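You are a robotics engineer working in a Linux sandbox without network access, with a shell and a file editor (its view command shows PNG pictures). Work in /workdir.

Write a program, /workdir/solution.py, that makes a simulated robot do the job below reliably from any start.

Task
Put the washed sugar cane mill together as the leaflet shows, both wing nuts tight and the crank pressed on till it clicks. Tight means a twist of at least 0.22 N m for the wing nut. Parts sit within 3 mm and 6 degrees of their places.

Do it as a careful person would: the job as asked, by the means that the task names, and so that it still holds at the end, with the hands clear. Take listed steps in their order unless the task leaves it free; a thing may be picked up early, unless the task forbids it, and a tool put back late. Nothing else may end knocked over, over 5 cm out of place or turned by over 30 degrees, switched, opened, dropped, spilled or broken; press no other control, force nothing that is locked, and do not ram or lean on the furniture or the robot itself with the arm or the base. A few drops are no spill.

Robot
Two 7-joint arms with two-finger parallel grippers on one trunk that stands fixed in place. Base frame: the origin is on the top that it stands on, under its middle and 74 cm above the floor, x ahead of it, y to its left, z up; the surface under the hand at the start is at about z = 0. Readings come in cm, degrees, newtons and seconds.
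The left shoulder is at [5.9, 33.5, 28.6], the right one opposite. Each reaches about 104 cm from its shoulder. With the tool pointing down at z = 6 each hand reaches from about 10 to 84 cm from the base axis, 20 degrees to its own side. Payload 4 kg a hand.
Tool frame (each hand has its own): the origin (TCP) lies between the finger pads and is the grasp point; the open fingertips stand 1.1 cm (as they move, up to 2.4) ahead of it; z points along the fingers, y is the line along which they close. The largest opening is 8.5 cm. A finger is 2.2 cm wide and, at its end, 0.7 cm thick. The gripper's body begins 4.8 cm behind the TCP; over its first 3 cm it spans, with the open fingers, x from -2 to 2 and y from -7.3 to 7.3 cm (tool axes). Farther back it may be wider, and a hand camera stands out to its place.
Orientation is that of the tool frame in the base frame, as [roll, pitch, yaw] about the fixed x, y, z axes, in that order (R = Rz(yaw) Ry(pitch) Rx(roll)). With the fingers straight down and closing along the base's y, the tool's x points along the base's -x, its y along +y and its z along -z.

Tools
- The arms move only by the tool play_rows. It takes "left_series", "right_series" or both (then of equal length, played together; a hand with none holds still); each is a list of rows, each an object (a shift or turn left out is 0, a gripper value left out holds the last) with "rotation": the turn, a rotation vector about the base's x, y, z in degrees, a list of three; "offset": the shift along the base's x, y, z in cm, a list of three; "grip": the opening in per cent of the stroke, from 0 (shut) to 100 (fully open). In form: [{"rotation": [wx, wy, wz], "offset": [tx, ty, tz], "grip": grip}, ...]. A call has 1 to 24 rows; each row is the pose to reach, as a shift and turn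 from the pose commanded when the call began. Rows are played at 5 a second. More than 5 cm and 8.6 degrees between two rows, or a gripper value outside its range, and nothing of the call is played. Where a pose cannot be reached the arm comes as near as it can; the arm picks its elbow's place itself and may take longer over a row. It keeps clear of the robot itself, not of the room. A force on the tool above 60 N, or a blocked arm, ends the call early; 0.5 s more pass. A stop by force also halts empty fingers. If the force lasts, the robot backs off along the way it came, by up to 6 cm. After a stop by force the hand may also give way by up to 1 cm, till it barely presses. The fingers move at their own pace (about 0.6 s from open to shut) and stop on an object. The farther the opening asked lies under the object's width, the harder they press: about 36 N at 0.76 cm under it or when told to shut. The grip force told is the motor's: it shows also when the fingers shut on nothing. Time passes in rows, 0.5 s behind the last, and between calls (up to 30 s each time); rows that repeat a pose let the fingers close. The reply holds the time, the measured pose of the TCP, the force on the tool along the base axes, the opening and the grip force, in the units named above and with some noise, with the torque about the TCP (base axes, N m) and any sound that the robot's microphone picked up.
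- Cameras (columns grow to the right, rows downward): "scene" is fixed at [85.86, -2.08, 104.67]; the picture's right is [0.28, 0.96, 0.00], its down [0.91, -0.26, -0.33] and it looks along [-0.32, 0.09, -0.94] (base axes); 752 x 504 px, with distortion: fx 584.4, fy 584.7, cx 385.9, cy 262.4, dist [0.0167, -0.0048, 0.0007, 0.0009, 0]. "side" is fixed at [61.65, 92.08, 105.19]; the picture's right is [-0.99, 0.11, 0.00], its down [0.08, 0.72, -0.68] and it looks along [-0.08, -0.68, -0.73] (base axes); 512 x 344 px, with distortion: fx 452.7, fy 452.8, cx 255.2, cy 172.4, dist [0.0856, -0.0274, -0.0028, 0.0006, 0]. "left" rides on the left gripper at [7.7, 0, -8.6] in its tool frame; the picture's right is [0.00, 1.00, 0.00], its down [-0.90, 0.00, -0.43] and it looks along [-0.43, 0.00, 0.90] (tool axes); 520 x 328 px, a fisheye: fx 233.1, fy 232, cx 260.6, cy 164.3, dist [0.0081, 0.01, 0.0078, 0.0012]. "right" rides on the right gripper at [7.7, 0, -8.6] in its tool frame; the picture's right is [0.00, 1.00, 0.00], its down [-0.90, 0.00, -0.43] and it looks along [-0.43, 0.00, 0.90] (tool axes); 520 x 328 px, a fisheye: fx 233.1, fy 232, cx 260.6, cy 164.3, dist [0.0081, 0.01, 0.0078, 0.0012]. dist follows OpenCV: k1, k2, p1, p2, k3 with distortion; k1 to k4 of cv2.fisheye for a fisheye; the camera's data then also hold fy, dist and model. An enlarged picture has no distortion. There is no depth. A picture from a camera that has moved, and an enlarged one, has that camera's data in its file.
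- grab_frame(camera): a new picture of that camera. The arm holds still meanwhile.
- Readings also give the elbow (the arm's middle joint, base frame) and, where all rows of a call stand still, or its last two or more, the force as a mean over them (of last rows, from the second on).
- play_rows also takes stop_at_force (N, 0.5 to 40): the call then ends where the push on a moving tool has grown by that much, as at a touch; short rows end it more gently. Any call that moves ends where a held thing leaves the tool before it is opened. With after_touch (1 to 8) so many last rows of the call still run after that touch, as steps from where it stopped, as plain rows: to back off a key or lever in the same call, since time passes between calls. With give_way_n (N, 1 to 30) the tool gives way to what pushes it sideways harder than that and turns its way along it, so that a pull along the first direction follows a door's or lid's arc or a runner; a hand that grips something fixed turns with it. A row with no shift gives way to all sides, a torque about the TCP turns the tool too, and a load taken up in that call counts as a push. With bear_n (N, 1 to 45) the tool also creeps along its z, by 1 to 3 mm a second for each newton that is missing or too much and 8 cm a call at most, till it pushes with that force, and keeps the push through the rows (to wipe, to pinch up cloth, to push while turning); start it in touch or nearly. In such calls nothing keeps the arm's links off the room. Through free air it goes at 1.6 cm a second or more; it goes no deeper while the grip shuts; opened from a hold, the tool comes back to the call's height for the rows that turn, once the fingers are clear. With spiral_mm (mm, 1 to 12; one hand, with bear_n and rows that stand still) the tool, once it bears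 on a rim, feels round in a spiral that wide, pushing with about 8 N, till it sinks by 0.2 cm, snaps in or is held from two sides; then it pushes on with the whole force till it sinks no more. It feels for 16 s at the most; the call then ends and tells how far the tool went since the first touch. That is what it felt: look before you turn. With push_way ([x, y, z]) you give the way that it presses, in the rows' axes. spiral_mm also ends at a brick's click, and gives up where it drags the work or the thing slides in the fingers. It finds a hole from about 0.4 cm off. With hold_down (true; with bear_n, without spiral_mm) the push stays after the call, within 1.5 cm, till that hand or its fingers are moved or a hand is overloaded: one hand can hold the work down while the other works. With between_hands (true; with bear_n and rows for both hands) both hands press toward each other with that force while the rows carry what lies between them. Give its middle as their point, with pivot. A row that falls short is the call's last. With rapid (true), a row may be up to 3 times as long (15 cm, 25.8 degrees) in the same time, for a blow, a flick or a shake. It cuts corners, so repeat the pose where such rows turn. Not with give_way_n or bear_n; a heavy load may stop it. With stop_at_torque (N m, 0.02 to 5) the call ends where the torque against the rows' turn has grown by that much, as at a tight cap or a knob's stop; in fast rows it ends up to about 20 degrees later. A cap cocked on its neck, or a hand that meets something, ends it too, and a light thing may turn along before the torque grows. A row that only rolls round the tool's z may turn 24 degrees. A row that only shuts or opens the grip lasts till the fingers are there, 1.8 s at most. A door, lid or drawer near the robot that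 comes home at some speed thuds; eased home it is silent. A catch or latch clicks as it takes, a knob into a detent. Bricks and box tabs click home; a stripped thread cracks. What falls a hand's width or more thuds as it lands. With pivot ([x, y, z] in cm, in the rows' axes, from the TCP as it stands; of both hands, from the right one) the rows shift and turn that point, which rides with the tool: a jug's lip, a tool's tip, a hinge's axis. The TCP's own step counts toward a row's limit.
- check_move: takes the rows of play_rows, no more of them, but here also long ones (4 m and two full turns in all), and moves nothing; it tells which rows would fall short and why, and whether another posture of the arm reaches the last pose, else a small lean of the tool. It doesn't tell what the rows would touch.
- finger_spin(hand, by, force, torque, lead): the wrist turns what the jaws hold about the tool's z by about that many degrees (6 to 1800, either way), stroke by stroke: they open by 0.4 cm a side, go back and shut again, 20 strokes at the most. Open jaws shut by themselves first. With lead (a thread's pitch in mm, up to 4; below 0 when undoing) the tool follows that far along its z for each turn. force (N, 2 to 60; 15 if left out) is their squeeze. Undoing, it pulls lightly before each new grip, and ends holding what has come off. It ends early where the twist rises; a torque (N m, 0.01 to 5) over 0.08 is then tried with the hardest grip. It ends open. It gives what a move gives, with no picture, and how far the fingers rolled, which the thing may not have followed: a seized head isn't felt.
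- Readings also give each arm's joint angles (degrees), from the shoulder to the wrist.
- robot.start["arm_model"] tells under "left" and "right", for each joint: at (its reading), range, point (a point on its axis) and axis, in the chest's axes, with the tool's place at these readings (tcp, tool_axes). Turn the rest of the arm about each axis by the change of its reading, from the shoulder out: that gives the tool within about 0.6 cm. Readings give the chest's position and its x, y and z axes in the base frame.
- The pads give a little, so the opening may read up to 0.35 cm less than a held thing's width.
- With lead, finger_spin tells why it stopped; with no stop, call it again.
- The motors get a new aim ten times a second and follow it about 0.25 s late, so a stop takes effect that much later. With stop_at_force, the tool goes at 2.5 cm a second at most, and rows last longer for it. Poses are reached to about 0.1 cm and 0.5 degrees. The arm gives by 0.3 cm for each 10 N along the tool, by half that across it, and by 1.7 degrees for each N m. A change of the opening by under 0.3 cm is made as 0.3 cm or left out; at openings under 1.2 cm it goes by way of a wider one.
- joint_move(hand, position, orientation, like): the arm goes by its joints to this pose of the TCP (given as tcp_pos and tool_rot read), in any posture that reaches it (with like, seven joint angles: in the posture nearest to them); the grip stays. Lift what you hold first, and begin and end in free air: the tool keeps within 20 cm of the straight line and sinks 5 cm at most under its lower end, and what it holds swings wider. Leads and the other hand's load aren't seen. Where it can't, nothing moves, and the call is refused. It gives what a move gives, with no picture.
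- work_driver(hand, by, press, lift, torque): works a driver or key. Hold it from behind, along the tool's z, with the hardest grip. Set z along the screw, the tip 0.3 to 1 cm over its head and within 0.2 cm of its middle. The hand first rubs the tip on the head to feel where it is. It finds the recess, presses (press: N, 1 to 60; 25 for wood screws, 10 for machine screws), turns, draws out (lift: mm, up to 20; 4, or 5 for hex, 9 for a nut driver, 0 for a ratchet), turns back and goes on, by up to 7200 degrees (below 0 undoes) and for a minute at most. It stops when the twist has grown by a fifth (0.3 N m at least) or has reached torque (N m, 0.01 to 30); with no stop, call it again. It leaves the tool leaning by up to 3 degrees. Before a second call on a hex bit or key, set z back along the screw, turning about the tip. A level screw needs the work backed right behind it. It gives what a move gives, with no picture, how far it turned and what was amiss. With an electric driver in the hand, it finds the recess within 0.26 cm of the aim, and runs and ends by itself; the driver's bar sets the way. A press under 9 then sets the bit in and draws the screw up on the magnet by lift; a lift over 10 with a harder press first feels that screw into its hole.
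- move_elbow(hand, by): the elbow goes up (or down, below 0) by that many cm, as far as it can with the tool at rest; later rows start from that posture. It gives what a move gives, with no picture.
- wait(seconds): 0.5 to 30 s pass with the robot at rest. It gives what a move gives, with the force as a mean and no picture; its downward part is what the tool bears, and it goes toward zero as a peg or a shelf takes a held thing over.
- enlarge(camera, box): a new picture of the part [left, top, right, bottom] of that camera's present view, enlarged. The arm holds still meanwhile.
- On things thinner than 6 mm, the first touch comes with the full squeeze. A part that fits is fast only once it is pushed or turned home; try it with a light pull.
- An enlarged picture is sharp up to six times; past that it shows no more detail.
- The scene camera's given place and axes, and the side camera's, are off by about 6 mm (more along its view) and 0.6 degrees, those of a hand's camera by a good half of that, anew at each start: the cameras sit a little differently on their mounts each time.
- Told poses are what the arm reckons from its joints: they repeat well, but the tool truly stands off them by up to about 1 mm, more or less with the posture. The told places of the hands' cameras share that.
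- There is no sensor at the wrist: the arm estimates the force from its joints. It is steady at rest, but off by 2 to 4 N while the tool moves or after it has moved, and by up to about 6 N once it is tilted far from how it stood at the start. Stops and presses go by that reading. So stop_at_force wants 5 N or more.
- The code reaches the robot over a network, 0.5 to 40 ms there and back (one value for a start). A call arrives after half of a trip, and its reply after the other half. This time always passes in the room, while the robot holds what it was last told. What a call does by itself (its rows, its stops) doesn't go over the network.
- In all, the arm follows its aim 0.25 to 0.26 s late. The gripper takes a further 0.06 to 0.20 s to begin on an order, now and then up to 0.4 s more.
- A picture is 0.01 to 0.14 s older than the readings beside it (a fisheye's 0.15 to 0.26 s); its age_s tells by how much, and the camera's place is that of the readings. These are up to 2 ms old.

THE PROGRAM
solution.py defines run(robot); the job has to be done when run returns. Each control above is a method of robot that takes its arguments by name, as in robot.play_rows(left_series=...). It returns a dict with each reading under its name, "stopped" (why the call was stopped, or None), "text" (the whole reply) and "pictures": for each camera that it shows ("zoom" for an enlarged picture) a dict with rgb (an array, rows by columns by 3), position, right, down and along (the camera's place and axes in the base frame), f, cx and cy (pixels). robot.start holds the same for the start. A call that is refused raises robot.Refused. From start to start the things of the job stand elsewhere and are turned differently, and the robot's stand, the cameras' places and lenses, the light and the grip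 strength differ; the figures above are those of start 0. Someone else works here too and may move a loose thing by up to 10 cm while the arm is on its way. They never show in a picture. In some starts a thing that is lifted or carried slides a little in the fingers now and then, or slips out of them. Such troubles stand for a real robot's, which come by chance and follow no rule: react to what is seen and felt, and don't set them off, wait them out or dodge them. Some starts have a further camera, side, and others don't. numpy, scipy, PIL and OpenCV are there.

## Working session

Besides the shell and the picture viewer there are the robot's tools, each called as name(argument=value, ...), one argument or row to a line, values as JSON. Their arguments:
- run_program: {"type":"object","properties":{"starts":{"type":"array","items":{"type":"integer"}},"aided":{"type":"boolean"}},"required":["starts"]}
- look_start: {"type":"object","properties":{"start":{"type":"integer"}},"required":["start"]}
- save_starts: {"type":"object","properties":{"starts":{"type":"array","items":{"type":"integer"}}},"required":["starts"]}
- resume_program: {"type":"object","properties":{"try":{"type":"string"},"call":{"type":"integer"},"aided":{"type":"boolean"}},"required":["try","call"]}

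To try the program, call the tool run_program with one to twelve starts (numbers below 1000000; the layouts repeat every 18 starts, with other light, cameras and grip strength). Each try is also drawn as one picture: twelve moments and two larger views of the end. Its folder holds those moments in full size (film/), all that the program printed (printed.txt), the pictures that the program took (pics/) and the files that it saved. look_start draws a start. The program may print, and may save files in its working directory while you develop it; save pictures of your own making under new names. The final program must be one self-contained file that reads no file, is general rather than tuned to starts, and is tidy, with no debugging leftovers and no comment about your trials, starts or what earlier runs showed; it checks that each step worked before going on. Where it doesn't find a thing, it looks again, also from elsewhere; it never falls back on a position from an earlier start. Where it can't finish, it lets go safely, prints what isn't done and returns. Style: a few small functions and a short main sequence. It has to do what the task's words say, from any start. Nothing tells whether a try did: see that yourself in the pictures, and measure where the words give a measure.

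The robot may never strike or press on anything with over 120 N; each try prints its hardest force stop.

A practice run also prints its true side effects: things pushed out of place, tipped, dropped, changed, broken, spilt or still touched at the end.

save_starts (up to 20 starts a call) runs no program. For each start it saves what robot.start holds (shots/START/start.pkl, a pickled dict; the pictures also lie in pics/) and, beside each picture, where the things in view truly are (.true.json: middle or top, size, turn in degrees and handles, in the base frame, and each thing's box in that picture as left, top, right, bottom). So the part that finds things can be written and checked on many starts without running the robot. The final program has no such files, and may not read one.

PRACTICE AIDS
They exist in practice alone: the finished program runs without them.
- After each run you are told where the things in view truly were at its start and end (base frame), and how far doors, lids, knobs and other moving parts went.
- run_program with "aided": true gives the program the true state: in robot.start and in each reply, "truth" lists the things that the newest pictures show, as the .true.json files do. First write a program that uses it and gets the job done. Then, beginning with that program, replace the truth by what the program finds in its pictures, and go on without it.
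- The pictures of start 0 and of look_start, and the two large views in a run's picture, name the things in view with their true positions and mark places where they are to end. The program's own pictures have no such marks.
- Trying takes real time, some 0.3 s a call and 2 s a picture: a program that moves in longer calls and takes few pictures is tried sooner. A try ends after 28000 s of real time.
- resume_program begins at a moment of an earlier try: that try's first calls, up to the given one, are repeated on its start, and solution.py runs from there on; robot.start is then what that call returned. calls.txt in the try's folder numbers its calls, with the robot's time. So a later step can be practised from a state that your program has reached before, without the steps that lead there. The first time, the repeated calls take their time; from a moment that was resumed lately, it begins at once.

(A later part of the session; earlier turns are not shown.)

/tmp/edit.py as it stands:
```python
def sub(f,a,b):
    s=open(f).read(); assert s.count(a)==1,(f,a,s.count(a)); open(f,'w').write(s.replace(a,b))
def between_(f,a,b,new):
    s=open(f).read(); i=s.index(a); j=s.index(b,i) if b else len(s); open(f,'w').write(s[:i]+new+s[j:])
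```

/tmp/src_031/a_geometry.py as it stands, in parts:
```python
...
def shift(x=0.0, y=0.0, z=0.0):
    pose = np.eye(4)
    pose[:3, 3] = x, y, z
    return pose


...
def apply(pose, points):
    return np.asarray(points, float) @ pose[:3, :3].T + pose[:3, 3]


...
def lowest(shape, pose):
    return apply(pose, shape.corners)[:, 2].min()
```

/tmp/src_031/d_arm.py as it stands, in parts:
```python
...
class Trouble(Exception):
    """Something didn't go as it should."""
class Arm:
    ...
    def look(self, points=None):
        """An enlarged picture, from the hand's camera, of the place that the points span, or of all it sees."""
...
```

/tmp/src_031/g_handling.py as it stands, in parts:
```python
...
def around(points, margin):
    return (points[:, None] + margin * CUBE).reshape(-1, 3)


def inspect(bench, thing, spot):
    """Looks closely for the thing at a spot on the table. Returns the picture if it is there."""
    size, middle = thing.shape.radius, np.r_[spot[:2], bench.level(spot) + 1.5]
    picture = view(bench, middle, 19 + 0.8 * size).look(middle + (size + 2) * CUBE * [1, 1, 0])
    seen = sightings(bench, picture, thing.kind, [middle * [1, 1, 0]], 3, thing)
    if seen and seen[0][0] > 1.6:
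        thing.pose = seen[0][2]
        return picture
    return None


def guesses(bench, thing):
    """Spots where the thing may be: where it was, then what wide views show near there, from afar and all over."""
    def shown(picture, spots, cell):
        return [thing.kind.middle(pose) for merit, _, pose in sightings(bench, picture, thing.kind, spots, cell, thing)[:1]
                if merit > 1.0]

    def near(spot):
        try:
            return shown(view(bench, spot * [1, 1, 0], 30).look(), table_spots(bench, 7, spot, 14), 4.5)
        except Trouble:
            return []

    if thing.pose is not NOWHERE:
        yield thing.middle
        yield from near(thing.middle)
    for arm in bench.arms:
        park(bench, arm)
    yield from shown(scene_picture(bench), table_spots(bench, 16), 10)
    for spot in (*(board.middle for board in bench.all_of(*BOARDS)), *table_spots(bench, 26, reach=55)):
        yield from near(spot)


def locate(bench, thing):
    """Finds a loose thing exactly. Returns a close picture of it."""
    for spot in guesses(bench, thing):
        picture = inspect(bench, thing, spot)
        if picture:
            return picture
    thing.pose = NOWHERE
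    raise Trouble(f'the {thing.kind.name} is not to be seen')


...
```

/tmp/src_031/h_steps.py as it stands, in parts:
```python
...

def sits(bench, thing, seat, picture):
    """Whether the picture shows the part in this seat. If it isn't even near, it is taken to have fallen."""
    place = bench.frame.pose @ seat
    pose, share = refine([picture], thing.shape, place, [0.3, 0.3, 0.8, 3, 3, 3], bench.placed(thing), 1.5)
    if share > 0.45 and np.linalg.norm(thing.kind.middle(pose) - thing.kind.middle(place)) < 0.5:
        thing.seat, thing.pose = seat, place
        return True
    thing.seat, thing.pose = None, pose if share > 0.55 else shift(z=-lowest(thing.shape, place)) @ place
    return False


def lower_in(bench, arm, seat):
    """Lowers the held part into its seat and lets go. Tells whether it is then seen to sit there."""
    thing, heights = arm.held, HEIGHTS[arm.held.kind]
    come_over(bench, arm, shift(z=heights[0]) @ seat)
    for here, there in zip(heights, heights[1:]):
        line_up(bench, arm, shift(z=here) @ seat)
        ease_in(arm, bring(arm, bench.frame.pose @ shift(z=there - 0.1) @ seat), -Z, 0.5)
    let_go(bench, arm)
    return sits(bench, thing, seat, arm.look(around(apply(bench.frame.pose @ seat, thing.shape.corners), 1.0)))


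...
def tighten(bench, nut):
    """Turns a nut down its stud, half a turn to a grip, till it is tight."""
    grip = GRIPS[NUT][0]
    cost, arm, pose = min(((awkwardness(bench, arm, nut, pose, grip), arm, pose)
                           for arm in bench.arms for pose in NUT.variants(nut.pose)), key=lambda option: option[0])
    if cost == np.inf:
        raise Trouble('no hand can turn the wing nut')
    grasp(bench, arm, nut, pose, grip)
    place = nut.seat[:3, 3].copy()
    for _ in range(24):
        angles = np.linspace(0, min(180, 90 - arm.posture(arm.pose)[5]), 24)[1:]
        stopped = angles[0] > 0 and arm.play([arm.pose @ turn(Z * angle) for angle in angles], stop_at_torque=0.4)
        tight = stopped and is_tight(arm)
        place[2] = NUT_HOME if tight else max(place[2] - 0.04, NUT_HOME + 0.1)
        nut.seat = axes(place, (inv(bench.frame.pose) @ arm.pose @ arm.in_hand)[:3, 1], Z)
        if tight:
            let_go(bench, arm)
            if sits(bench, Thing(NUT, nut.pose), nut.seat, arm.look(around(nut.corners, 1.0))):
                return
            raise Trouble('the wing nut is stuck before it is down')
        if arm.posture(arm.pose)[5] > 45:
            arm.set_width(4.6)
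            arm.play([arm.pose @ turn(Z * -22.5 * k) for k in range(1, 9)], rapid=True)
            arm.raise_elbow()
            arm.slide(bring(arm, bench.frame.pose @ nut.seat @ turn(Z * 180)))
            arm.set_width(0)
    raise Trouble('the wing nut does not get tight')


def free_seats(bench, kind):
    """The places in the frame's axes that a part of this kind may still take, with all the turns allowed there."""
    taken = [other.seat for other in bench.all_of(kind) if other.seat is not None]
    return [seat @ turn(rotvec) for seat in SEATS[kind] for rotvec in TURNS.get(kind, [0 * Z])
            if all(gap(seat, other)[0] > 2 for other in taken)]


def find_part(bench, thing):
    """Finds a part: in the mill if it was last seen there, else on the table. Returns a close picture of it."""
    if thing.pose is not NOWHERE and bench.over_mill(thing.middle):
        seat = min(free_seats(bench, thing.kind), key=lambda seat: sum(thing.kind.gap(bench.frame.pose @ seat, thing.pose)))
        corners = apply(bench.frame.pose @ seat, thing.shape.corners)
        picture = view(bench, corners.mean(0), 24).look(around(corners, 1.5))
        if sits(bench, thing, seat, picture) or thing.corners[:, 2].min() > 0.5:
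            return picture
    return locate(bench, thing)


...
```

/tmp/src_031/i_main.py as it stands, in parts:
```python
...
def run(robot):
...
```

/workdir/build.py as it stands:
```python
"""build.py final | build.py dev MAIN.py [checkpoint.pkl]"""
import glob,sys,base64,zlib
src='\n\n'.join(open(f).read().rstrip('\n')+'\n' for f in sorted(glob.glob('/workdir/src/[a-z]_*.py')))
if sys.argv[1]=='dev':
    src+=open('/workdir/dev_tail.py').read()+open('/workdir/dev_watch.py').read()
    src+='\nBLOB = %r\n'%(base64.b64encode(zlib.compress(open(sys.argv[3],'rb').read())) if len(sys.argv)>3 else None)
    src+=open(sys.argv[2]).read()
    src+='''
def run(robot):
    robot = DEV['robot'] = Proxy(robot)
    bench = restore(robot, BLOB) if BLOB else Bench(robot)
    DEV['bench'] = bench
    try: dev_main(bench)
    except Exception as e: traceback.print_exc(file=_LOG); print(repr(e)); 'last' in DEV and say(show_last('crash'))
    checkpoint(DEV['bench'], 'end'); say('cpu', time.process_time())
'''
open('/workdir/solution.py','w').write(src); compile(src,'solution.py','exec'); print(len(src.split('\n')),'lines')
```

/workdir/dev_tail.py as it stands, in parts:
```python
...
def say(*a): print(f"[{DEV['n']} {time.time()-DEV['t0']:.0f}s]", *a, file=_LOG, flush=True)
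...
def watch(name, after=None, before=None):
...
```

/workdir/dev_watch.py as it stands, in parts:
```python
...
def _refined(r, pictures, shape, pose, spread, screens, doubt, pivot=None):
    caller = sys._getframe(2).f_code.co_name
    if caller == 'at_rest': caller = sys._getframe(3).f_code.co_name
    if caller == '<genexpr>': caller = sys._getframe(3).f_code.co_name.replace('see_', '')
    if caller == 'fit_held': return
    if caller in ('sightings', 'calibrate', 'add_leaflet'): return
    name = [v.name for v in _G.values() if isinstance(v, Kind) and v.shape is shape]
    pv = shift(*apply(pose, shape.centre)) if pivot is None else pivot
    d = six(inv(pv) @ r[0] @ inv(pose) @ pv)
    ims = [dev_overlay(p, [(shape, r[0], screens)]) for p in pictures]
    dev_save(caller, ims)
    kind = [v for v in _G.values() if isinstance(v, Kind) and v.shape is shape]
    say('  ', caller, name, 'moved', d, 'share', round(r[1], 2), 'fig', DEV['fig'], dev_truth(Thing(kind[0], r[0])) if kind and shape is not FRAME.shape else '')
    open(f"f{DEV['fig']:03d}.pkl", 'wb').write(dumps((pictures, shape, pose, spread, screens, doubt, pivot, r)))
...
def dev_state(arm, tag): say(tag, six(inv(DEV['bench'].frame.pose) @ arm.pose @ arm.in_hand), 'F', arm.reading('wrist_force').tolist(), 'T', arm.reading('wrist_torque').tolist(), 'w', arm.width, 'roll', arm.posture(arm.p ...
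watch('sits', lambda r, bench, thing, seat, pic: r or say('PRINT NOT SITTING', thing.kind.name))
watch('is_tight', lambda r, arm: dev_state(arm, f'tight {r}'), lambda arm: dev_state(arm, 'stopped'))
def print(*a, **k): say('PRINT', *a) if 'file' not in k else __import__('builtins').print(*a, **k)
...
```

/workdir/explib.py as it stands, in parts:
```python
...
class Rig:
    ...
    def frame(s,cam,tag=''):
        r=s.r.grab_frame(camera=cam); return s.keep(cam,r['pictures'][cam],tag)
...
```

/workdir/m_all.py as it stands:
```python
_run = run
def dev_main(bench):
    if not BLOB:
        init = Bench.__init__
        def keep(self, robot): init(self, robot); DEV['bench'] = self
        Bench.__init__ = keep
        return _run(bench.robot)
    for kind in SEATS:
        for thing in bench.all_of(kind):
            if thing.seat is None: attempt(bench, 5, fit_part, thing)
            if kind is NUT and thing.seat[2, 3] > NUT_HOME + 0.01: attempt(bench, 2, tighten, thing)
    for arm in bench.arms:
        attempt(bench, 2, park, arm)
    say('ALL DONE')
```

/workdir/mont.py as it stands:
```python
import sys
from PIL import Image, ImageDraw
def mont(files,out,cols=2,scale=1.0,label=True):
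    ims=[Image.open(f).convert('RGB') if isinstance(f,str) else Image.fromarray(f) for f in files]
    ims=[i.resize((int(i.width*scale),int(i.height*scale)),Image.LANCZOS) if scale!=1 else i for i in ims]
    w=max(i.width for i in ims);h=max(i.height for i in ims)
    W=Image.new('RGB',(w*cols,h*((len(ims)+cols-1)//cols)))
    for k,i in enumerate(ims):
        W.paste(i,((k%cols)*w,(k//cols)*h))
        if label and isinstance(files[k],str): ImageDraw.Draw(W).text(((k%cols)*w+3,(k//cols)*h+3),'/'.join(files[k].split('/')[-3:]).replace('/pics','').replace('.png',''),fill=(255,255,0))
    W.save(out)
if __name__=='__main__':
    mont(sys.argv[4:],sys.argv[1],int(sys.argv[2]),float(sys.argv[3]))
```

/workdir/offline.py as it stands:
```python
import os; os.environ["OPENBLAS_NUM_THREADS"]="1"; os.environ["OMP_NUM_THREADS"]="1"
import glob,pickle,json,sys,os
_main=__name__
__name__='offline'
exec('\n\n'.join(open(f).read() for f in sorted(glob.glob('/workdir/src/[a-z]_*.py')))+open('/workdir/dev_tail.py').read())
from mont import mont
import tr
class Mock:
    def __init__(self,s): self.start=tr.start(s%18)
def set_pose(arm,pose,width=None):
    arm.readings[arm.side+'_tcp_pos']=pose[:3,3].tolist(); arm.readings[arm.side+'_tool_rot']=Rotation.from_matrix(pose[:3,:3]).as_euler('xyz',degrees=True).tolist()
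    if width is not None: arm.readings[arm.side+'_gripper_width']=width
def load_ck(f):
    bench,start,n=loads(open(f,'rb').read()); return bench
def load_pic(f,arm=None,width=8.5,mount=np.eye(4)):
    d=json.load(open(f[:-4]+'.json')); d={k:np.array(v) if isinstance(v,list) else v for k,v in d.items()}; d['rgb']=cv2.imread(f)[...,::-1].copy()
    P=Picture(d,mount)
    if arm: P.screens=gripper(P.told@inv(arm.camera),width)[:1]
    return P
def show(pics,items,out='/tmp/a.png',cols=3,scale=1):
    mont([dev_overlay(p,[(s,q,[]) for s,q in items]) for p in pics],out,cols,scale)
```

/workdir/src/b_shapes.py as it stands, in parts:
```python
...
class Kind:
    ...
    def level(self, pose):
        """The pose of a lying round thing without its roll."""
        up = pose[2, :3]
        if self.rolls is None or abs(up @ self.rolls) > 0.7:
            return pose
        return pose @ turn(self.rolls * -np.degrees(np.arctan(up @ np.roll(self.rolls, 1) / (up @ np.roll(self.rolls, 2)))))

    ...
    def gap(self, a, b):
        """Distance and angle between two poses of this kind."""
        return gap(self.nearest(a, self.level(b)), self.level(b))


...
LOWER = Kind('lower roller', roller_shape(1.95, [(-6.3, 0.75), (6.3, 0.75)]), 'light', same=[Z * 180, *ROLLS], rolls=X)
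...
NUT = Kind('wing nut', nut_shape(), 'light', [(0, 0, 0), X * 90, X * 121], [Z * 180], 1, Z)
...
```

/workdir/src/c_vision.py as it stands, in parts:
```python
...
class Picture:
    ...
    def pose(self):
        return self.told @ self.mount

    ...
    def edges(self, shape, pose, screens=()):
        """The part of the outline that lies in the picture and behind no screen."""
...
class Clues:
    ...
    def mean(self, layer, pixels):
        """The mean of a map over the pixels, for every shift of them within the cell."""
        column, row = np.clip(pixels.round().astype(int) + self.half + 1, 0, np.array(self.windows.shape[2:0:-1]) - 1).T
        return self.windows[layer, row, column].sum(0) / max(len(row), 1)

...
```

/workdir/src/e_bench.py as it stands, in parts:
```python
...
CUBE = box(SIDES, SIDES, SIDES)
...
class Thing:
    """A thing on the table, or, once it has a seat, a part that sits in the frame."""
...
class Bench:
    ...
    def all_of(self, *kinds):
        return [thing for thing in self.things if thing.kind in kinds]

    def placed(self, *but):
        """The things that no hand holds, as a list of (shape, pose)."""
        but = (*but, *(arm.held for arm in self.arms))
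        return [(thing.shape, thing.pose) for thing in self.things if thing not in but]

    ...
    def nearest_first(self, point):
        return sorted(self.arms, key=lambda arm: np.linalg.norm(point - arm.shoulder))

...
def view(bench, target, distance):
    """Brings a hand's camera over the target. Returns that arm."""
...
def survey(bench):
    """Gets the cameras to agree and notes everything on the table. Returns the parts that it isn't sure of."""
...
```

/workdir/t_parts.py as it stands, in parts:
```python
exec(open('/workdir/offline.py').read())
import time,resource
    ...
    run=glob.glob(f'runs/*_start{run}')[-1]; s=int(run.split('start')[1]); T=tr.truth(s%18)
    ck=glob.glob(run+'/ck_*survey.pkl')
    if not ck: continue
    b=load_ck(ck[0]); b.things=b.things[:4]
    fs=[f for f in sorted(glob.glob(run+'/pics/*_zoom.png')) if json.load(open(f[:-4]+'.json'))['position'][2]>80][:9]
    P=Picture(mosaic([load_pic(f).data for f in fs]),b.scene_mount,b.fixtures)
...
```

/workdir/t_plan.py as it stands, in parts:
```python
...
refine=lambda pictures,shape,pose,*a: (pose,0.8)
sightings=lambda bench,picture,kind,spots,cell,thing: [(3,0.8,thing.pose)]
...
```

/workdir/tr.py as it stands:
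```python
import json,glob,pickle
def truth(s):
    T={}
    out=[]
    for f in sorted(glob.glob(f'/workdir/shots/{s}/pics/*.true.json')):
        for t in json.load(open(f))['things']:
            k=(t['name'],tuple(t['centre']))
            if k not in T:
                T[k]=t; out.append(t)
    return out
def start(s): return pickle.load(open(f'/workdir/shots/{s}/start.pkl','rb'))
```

```bash
cd /workdir; ./lg.sh 031_start51 200 | sed -n '/merit sieve/,/plan juice/p' | cut -c1-200; cat > /tmp/e2.py <<'EOF'
exec(open('/tmp/edit.py').read())
h='/workdir/src/h_steps.py'
between_(h,"def sits(","def lower_in(",'''def seen_in(bench, thing, seats, picture):
    """The seat among these in which the picture shows the part, or None, and the part's pose.

    A part that isn't even near is taken to have fallen.
    """
    places = [bench.frame.pose @ seat for seat in seats]
    fits = [refine([picture], thing.shape, place, [0.3, 0.3, 0.8, 3, 3, 3], bench.placed(thing), 1.5) for place in places]
    (pose, share), seat, place = max(zip(fits, seats, places), key=lambda option: option[0][1])
    if share > 0.45 and np.linalg.norm(thing.kind.middle(pose) - thing.kind.middle(place)) < 0.5:
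        return seat, place
    return None, pose if share > 0.55 else shift(z=-lowest(thing.shape, place)) @ place


''')
sub(h,'''    return sits(bench, thing, seat, arm.look(around(apply(bench.frame.pose @ seat, thing.shape.corners), 1.0)))
''','''    picture = arm.look(around(apply(bench.frame.pose @ seat, thing.shape.corners), 1.0))
    thing.seat, thing.pose = seen_in(bench, thing, [seat], picture)
    return thing.seat is not None
''')
sub(h,'''            if sits(bench, Thing(NUT, nut.pose), nut.seat, arm.look(around(nut.corners, 1.0))):
                return
            raise Trouble('the wing nut is stuck before it is down')
''','''            if seen_in(bench, nut, [nut.seat], arm.look(around(nut.corners, 1.0)))[0] is None:
                raise Trouble('the wing nut is stuck before it is down')
            return
''')
between_(h,"        seat = min(free_seats(bench, thing.kind)","    return locate(bench, thing)",'''        seats = free_seats(bench, thing.kind)
        nearest = min(seats, key=lambda seat: gap(bench.frame.pose @ seat, thing.pose)[0])
        corners = apply(bench.frame.pose @ nearest, thing.shape.corners)
        picture = view(bench, corners.mean(0), 24).look(around(corners, 1.5))
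        thing.seat, thing.pose = seen_in(bench, thing, [seat for seat in seats if gap(seat, nearest)[0] < 1], picture)
        if thing.corners[:, 2].min() > 0.5:
            return picture
''')
g='/workdir/src/g_handling.py'
sub(g,'''        picture = inspect(bench, thing, spot)
        if picture:
            return picture
''','''        with contextlib.suppress(Trouble):
            return inspect(bench, thing, spot)
''')
between_(g,'''    """Looks closely for the thing at a spot''',"def guesses(",'''    """Looks closely for the thing at a spot on the table. Returns the picture."""
    size, middle = thing.shape.radius, np.r_[spot[:2], bench.level(spot) + 1.5]
    picture = view(bench, middle, 19 + 0.8 * size).look(middle + (size + 2) * CUBE * [1, 1, 0])
    seen = sightings(bench, picture, thing.kind, [middle * [1, 1, 0]], 3, thing)
    if not seen or seen[0][0] < 1.6:
        raise Trouble(f'the {thing.kind.name} is not there')
    thing.pose = seen[0][2]
    return picture


''')
w='/workdir/dev_watch.py'
sub(w,"watch('sits', lambda r, bench, thing, seat, pic: r or say('PRINT NOT SITTING', thing.kind.name))","watch('seen_in', lambda r, bench, thing, seat, pic: r[0] is not None or say('PRINT NOT SITTING', thing.kind.name))")
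sub(w,"    if caller == '<genexpr>':","    if caller == '<listcomp>': caller = 'sits'\n    if caller == '<genexpr>':")
EOF
python3 /tmp/e2.py; grep -n "sits\|inspect" t_plan.py
```

```text
[68 213s] merit sieve 2.09
[68 213s] CHECKPOINT survey
[75 231s] sightings lower roller [(1.77,0.5),(1.06,0.3),(0.99,0.27),(0.92,0.26),(0.91,0.25),(0.76,0.24)] err [0.14,0.06,-0.04] yaw -46.0/-139.0 tilt 1.9/90 (call 75)
[80 234s] sightings wing nut [] 
[85 241s] sightings wing nut [(2.8,0.8),(2.62,0.8),(2.47,0.8),(2.42,0.73),(2.38,0.76),(2.13,0.7)] err [0.0,-0.0,-0.04] yaw 54.9/58.0 tilt 90.0/90 (call 85)
[90 247s] sightings wing nut [(2.86,0.85),(2.85,0.85),(2.85,0.85),(1.5,0.38),(1.39,0.35),(1.05,0.29)] err [-0.12,-0.04,-0.09] yaw 57.1/58.0 tilt 90.1/90 (call 90)
[97 254s] sightings juice pan [(2.55,0.66),(2.54,0.66),(2.33,0.55),(2.32,0.58),(2.14,0.48),(2.06,0.48)] err [0.11,0.12,-0.38] yaw 166.1/167.0 tilt 2.4/5 (call 97)
[97 254s] plan juice pan right grip 1 final True pick [3.0,68.0,40.0,2.0,71.0,16.0] put [38.0,53.0,72.0,-0.0,55.0,66.0] [49.32,-3.3,1.4]
```

```bash
cd /workdir; cat > t_merit.py <<'EOF'
import re,glob,sys,collections,numpy as np
G=collections.defaultdict(list);B=collections.defaultdict(list)
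for f in sorted(glob.glob(f'runs/{sys.argv[1]}*/log.txt')):
    s=open(f).read()
    if 'CHECKPOINT survey' not in s: continue
    for m in re.finditer(r'sightings ([a-z ]+) \[\(([\d.]+), ([\d.]+)\).*?err \[([-\d.]+), ([-\d.]+), ([-\d.]+)\]',s[s.index('CHECKPOINT survey'):]):
        e=np.abs(np.array(m.groups()[3:],float)).max()
        (G if e<0.8 else B)[m[1]].append(float(m[2]))
for k in G: print(k,'good',len(G[k]),sorted(G[k])[:6],'bad',sorted(B[k])[::-1][:6])
EOF
python3 t_merit.py '0[23]'
```

```text
lower roller good 25 [1.52, 1.66, 1.69, 1.7, 1.72, 1.72] bad []
juice pan good 20 [2.23, 2.29, 2.39, 2.4, 2.43, 2.51] bad [2.15, 1.51]
sieve good 18 [2.52, 2.55, 2.57, 2.6, 2.61, 2.63] bad [2.11, 2.1, 2.1, 2.09, 2.08, 2.01]
bearing block good 40 [2.29, 2.42, 2.44, 2.45, 2.46, 2.47] bad []
drive roller good 17 [2.02, 2.04, 2.29, 2.36, 2.38, 2.38] bad []
top plate good 20 [2.6, 2.84, 2.89, 3.02, 3.12, 3.13] bad []
wing nut good 57 [1.91, 2.15, 2.17, 2.19, 2.25, 2.26] bad [1.27, 1.27, 1.26, 1.23, 1.23, 1.19]
crank good 26 [2.96, 3.0, 3.01, 3.06, 3.08, 3.08] bad []
```

```bash
cd /workdir; grep -H "sightings lower roller \[(1\.[5-7]" runs/0[23]*/log.txt | grep -v "\[6[0-9] " | cut -c1-110; python3 - <<'EOF'
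import glob,re,cv2,sys
sys.path.insert(0,'/workdir')
from mont import mont
ims=[]
for f in sorted(glob.glob('/workdir/runs/03*/log.txt')):
    for m in re.finditer(r'\[(\d+) \d+s\] sightings lower roller \[\(1\.[5-8]',open(f).read()):
        g=glob.glob(f[:-7]+f'd{int(m[1]):04d}_*inspect.jpg')
        if g: ims.append(cv2.imread(g[0])[...,::-1])
mont(ims[:6],'/tmp/a.png',3,1)
EOF
```

```text
runs/029_start36/log.txt:[57 80s] sightings lower roller [(1.64, 0.43), (1.19, 0.3), (1.11, 0.27), (0.96, 0.26
runs/029_start37/log.txt:[58 73s] sightings lower roller [(1.64, 0.41), (1.31, 0.31), (1.3, 0.3), (1.16, 0.3),
runs/029_start37/log.txt:[148 197s] sightings lower roller [(1.76, 0.44), (1.05, 0.24), (0.96, 0.22), (0.92, 0
runs/029_start38/log.txt:[190 261s] sightings lower roller [(1.52, 0.37), (0.86, 0.18), (0.85, 0.22), (0.75, 0
runs/030_start40/log.txt:[141 304s] sightings lower roller [(1.76, 0.44), (1.06, 0.23), (0.94, 0.2), (0.9, 0.1
runs/030_start43/log.txt:[138 367s] sightings lower roller [(1.72, 0.44), (1.09, 0.26), (0.88, 0.22), (0.83, 0
runs/030_start44/log.txt:[144 316s] sightings lower roller [(1.79, 0.46), (0.96, 0.23), (0.96, 0.22), (0.94, 0
runs/031_start49/log.txt:[141 314s] sightings lower roller [(1.79, 0.51), (1.12, 0.3), (1.02, 0.27), (0.99, 0.
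runs/031_start50/log.txt:[140 324s] sightings lower roller [(1.66, 0.43), (1.04, 0.26), (0.93, 0.2), (0.9, 0.2
runs/031_start51/log.txt:[75 231s] sightings lower roller [(1.77, 0.5), (1.06, 0.3), (0.99, 0.27), (0.92, 0.26
runs/031_start52/log.txt:[141 304s] sightings lower roller [(1.74, 0.42), (0.96, 0.21), (0.94, 0.18), (0.86, 0
runs/031_start54/log.txt:[146 309s] sightings lower roller [(1.7, 0.44), (1.15, 0.29), (1.12, 0.3), (1.06, 0.2
runs/031_start55/log.txt:[75 222s] sightings lower roller [(1.69, 0.42), (0.98, 0.22), (0.94, 0.23), (0.85, 0.
runs/031_start55/log.txt:[149 293s] sightings lower roller [(1.72, 0.43), (0.94, 0.22), (0.94, 0.2), (0.93, 0.
```

View /tmp/a.png

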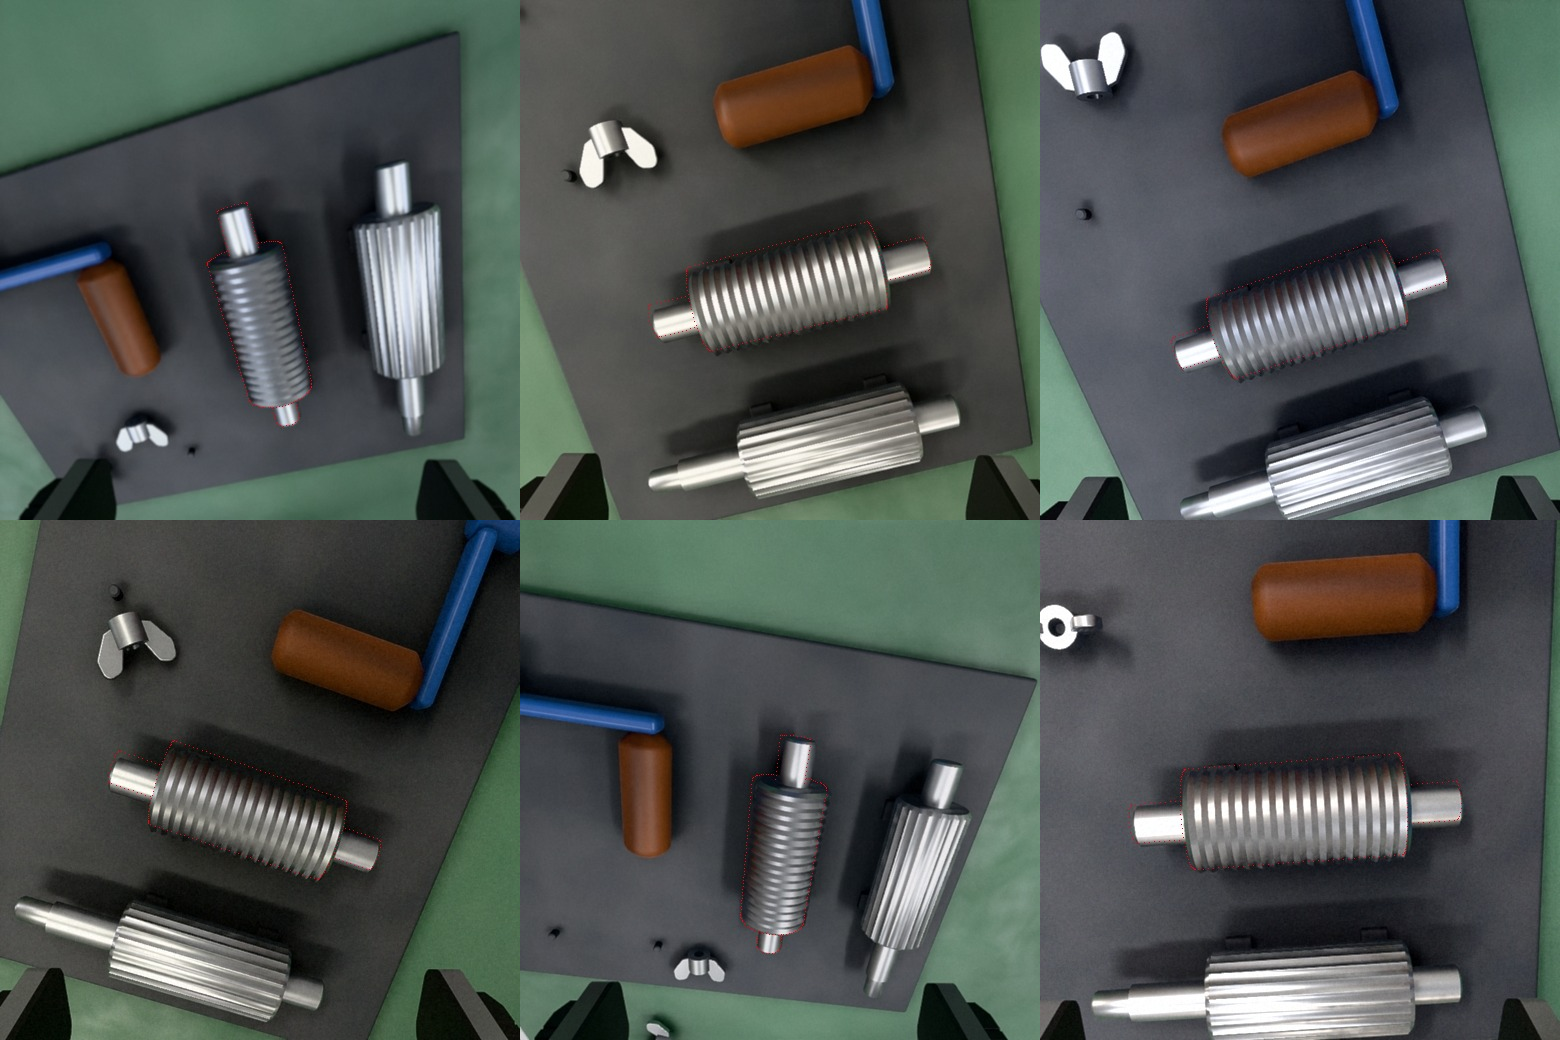

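```bash
cd /workdir; cat > t_shares.py <<'EOF'
import re,glob,sys,collections,numpy as np
G=collections.defaultdict(list)
for f in sorted(glob.glob(f'runs/{sys.argv[1]}*/log.txt')):
    for m in re.finditer(r"(\S+) \['([a-z ]+)'\] moved \[.*?\] share ([\d.]+)",open(f).read()):
        if m[1]!='<genexpr>': G[m[1],m[2]].append(float(m[3]))
for k in sorted(G): print(k,len(G[k]),sorted(G[k])[:8],np.median(G[k]))
EOF
python3 t_shares.py 031
```

```text
('grasp', 'bearing block') 12 [0.67, 0.67, 0.67, 0.68, 0.68, 0.68, 0.72, 0.73] 0.7
('grasp', 'drive roller') 6 [0.56, 0.57, 0.58, 0.58, 0.6, 0.63] 0.58
('grasp', 'juice pan') 7 [0.47, 0.69, 0.72, 0.76, 0.79, 0.81, 0.81] 0.76
('grasp', 'lower roller') 6 [0.45, 0.51, 0.52, 0.53, 0.58, 0.7] 0.525
('grasp', 'sieve') 6 [0.82, 0.84, 0.87, 0.87, 0.87, 0.88] 0.87
('grasp', 'top plate') 8 [0.85, 0.86, 0.87, 0.88, 0.89, 0.89, 0.95, 0.95] 0.885
('grasp', 'wing nut') 13 [0.65, 0.69, 0.73, 0.74, 0.74, 0.74, 0.75, 0.75] 0.75
('see_frame', 'frame') 110 [0.5, 0.56, 0.6, 0.62, 0.64, 0.64, 0.64, 0.65] 0.84
('sits', 'bearing block') 12 [0.6, 0.6, 0.62, 0.62, 0.63, 0.65, 0.68, 0.7] 0.665
('sits', 'drive roller') 6 [0.61, 0.68, 0.71, 0.74, 0.74, 0.78] 0.725
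('sits', 'juice pan') 7 [0.72, 0.73, 0.74, 0.77, 0.78, 0.8, 0.8] 0.77
('sits', 'lower roller') 6 [0.67, 0.68, 0.69, 0.74, 0.76, 0.78] 0.715
('sits', 'sieve') 6 [0.7, 0.74, 0.76, 0.79, 0.8, 0.81] 0.775
('sits', 'top plate') 7 [0.23, 0.65, 0.75, 0.75, 0.76, 0.83, 0.87] 0.75
('sits', 'wing nut') 19 [0.0, 0.0, 0.0, 0.0, 0.0, 0.17, 0.26, 0.33] 0.35
('survey', 'long board') 9 [0.57, 0.57, 0.65, 0.7, 0.72, 0.72, 0.76, 0.79] 0.72
('survey', 'wide board') 9 [0.59, 0.59, 0.63, 0.65, 0.65, 0.67, 0.68, 0.69] 0.65
```

```bash
cd /workdir; cat > /tmp/t3.py <<'EOF'
exec(open('/workdir/offline.py').read())
import re
W=LOWER.shape.edges[:,-1].copy(); E=LOWER.shape.edges
for f in sorted(glob.glob('runs/0[23]*/log.txt')):
    s=open(f).read(); run=f[:-7]; ck=glob.glob(run+'ck_*survey.pkl')
    if not ck or '/012' in f or 'CHECKPOINT survey' not in s: continue
    for m in re.finditer(r'\[(\d+) \d+s\] sightings lower roller \[\(([\d.]+)',s[s.index('CHECKPOINT survey'):]):
        b=load_ck(ck[0]); th=b.all_of(LOWER)[0]
        fs=[x for x in sorted(glob.glob(run+'pics/*_zoom.png')) if int(os.path.basename(x)[:3])<=int(m[1])]
        P=load_pic(fs[-1]); 
        if np.linalg.norm(P.told[:3,3]-th.middle)>32: continue
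        arm=b.nearest_first(th.middle)[0]; P.mount=arm.mount
        out=[]
        for w in (1,2,3):
            E[:,-1]=W*np.where(np.abs(E[:,0])>4.0,w,1)
            r=sightings(b,P,LOWER,[th.middle*[1,1,0]],3,th); out.append([round(float(x[0]),2) for x in r[:2]])
        print(run[5:],m[2],out)
EOF
python3 /tmp/t3.py
```

```text
029_start38/ 1.52 [[0.63, 0.55], [0.62, 0.56], [0.61, 0.56]]
031_start51/ 1.77 [[1.83, 1.22], [1.88, 1.27], [1.93, 1.3]]
031_start51/ 2.01 [[], [], []]
031_start55/ 1.69 [[1.89, 1.23], [2.03, 1.21], [2.1, 1.23]]
```

```bash
cd /workdir; sed -i 's/seen\[0\]\[0\] < 1.6:/seen[0][0] < 1.4:/' src/g_handling.py; python3 build.py dev m_all.py; python3 -m pyflakes solution.py 2>/dev/null | head; cat > sum.sh <<'EOF'
#!/bin/bash
for d in runs/$1_start*; do echo "== ${d#runs/} $(tail -1 $d/calls.txt | cut -d' ' -f1-3)"; grep "PRINT\|Traceback\|Error\|REFUSED\|SLIDE" $d/log.txt | sed 's/, /,/g; s/PRINT //' | cut -c1-${2:-130} | head -${3:-14}; done
EOF
chmod +x sum.sh
```

```text
1910 lines
```

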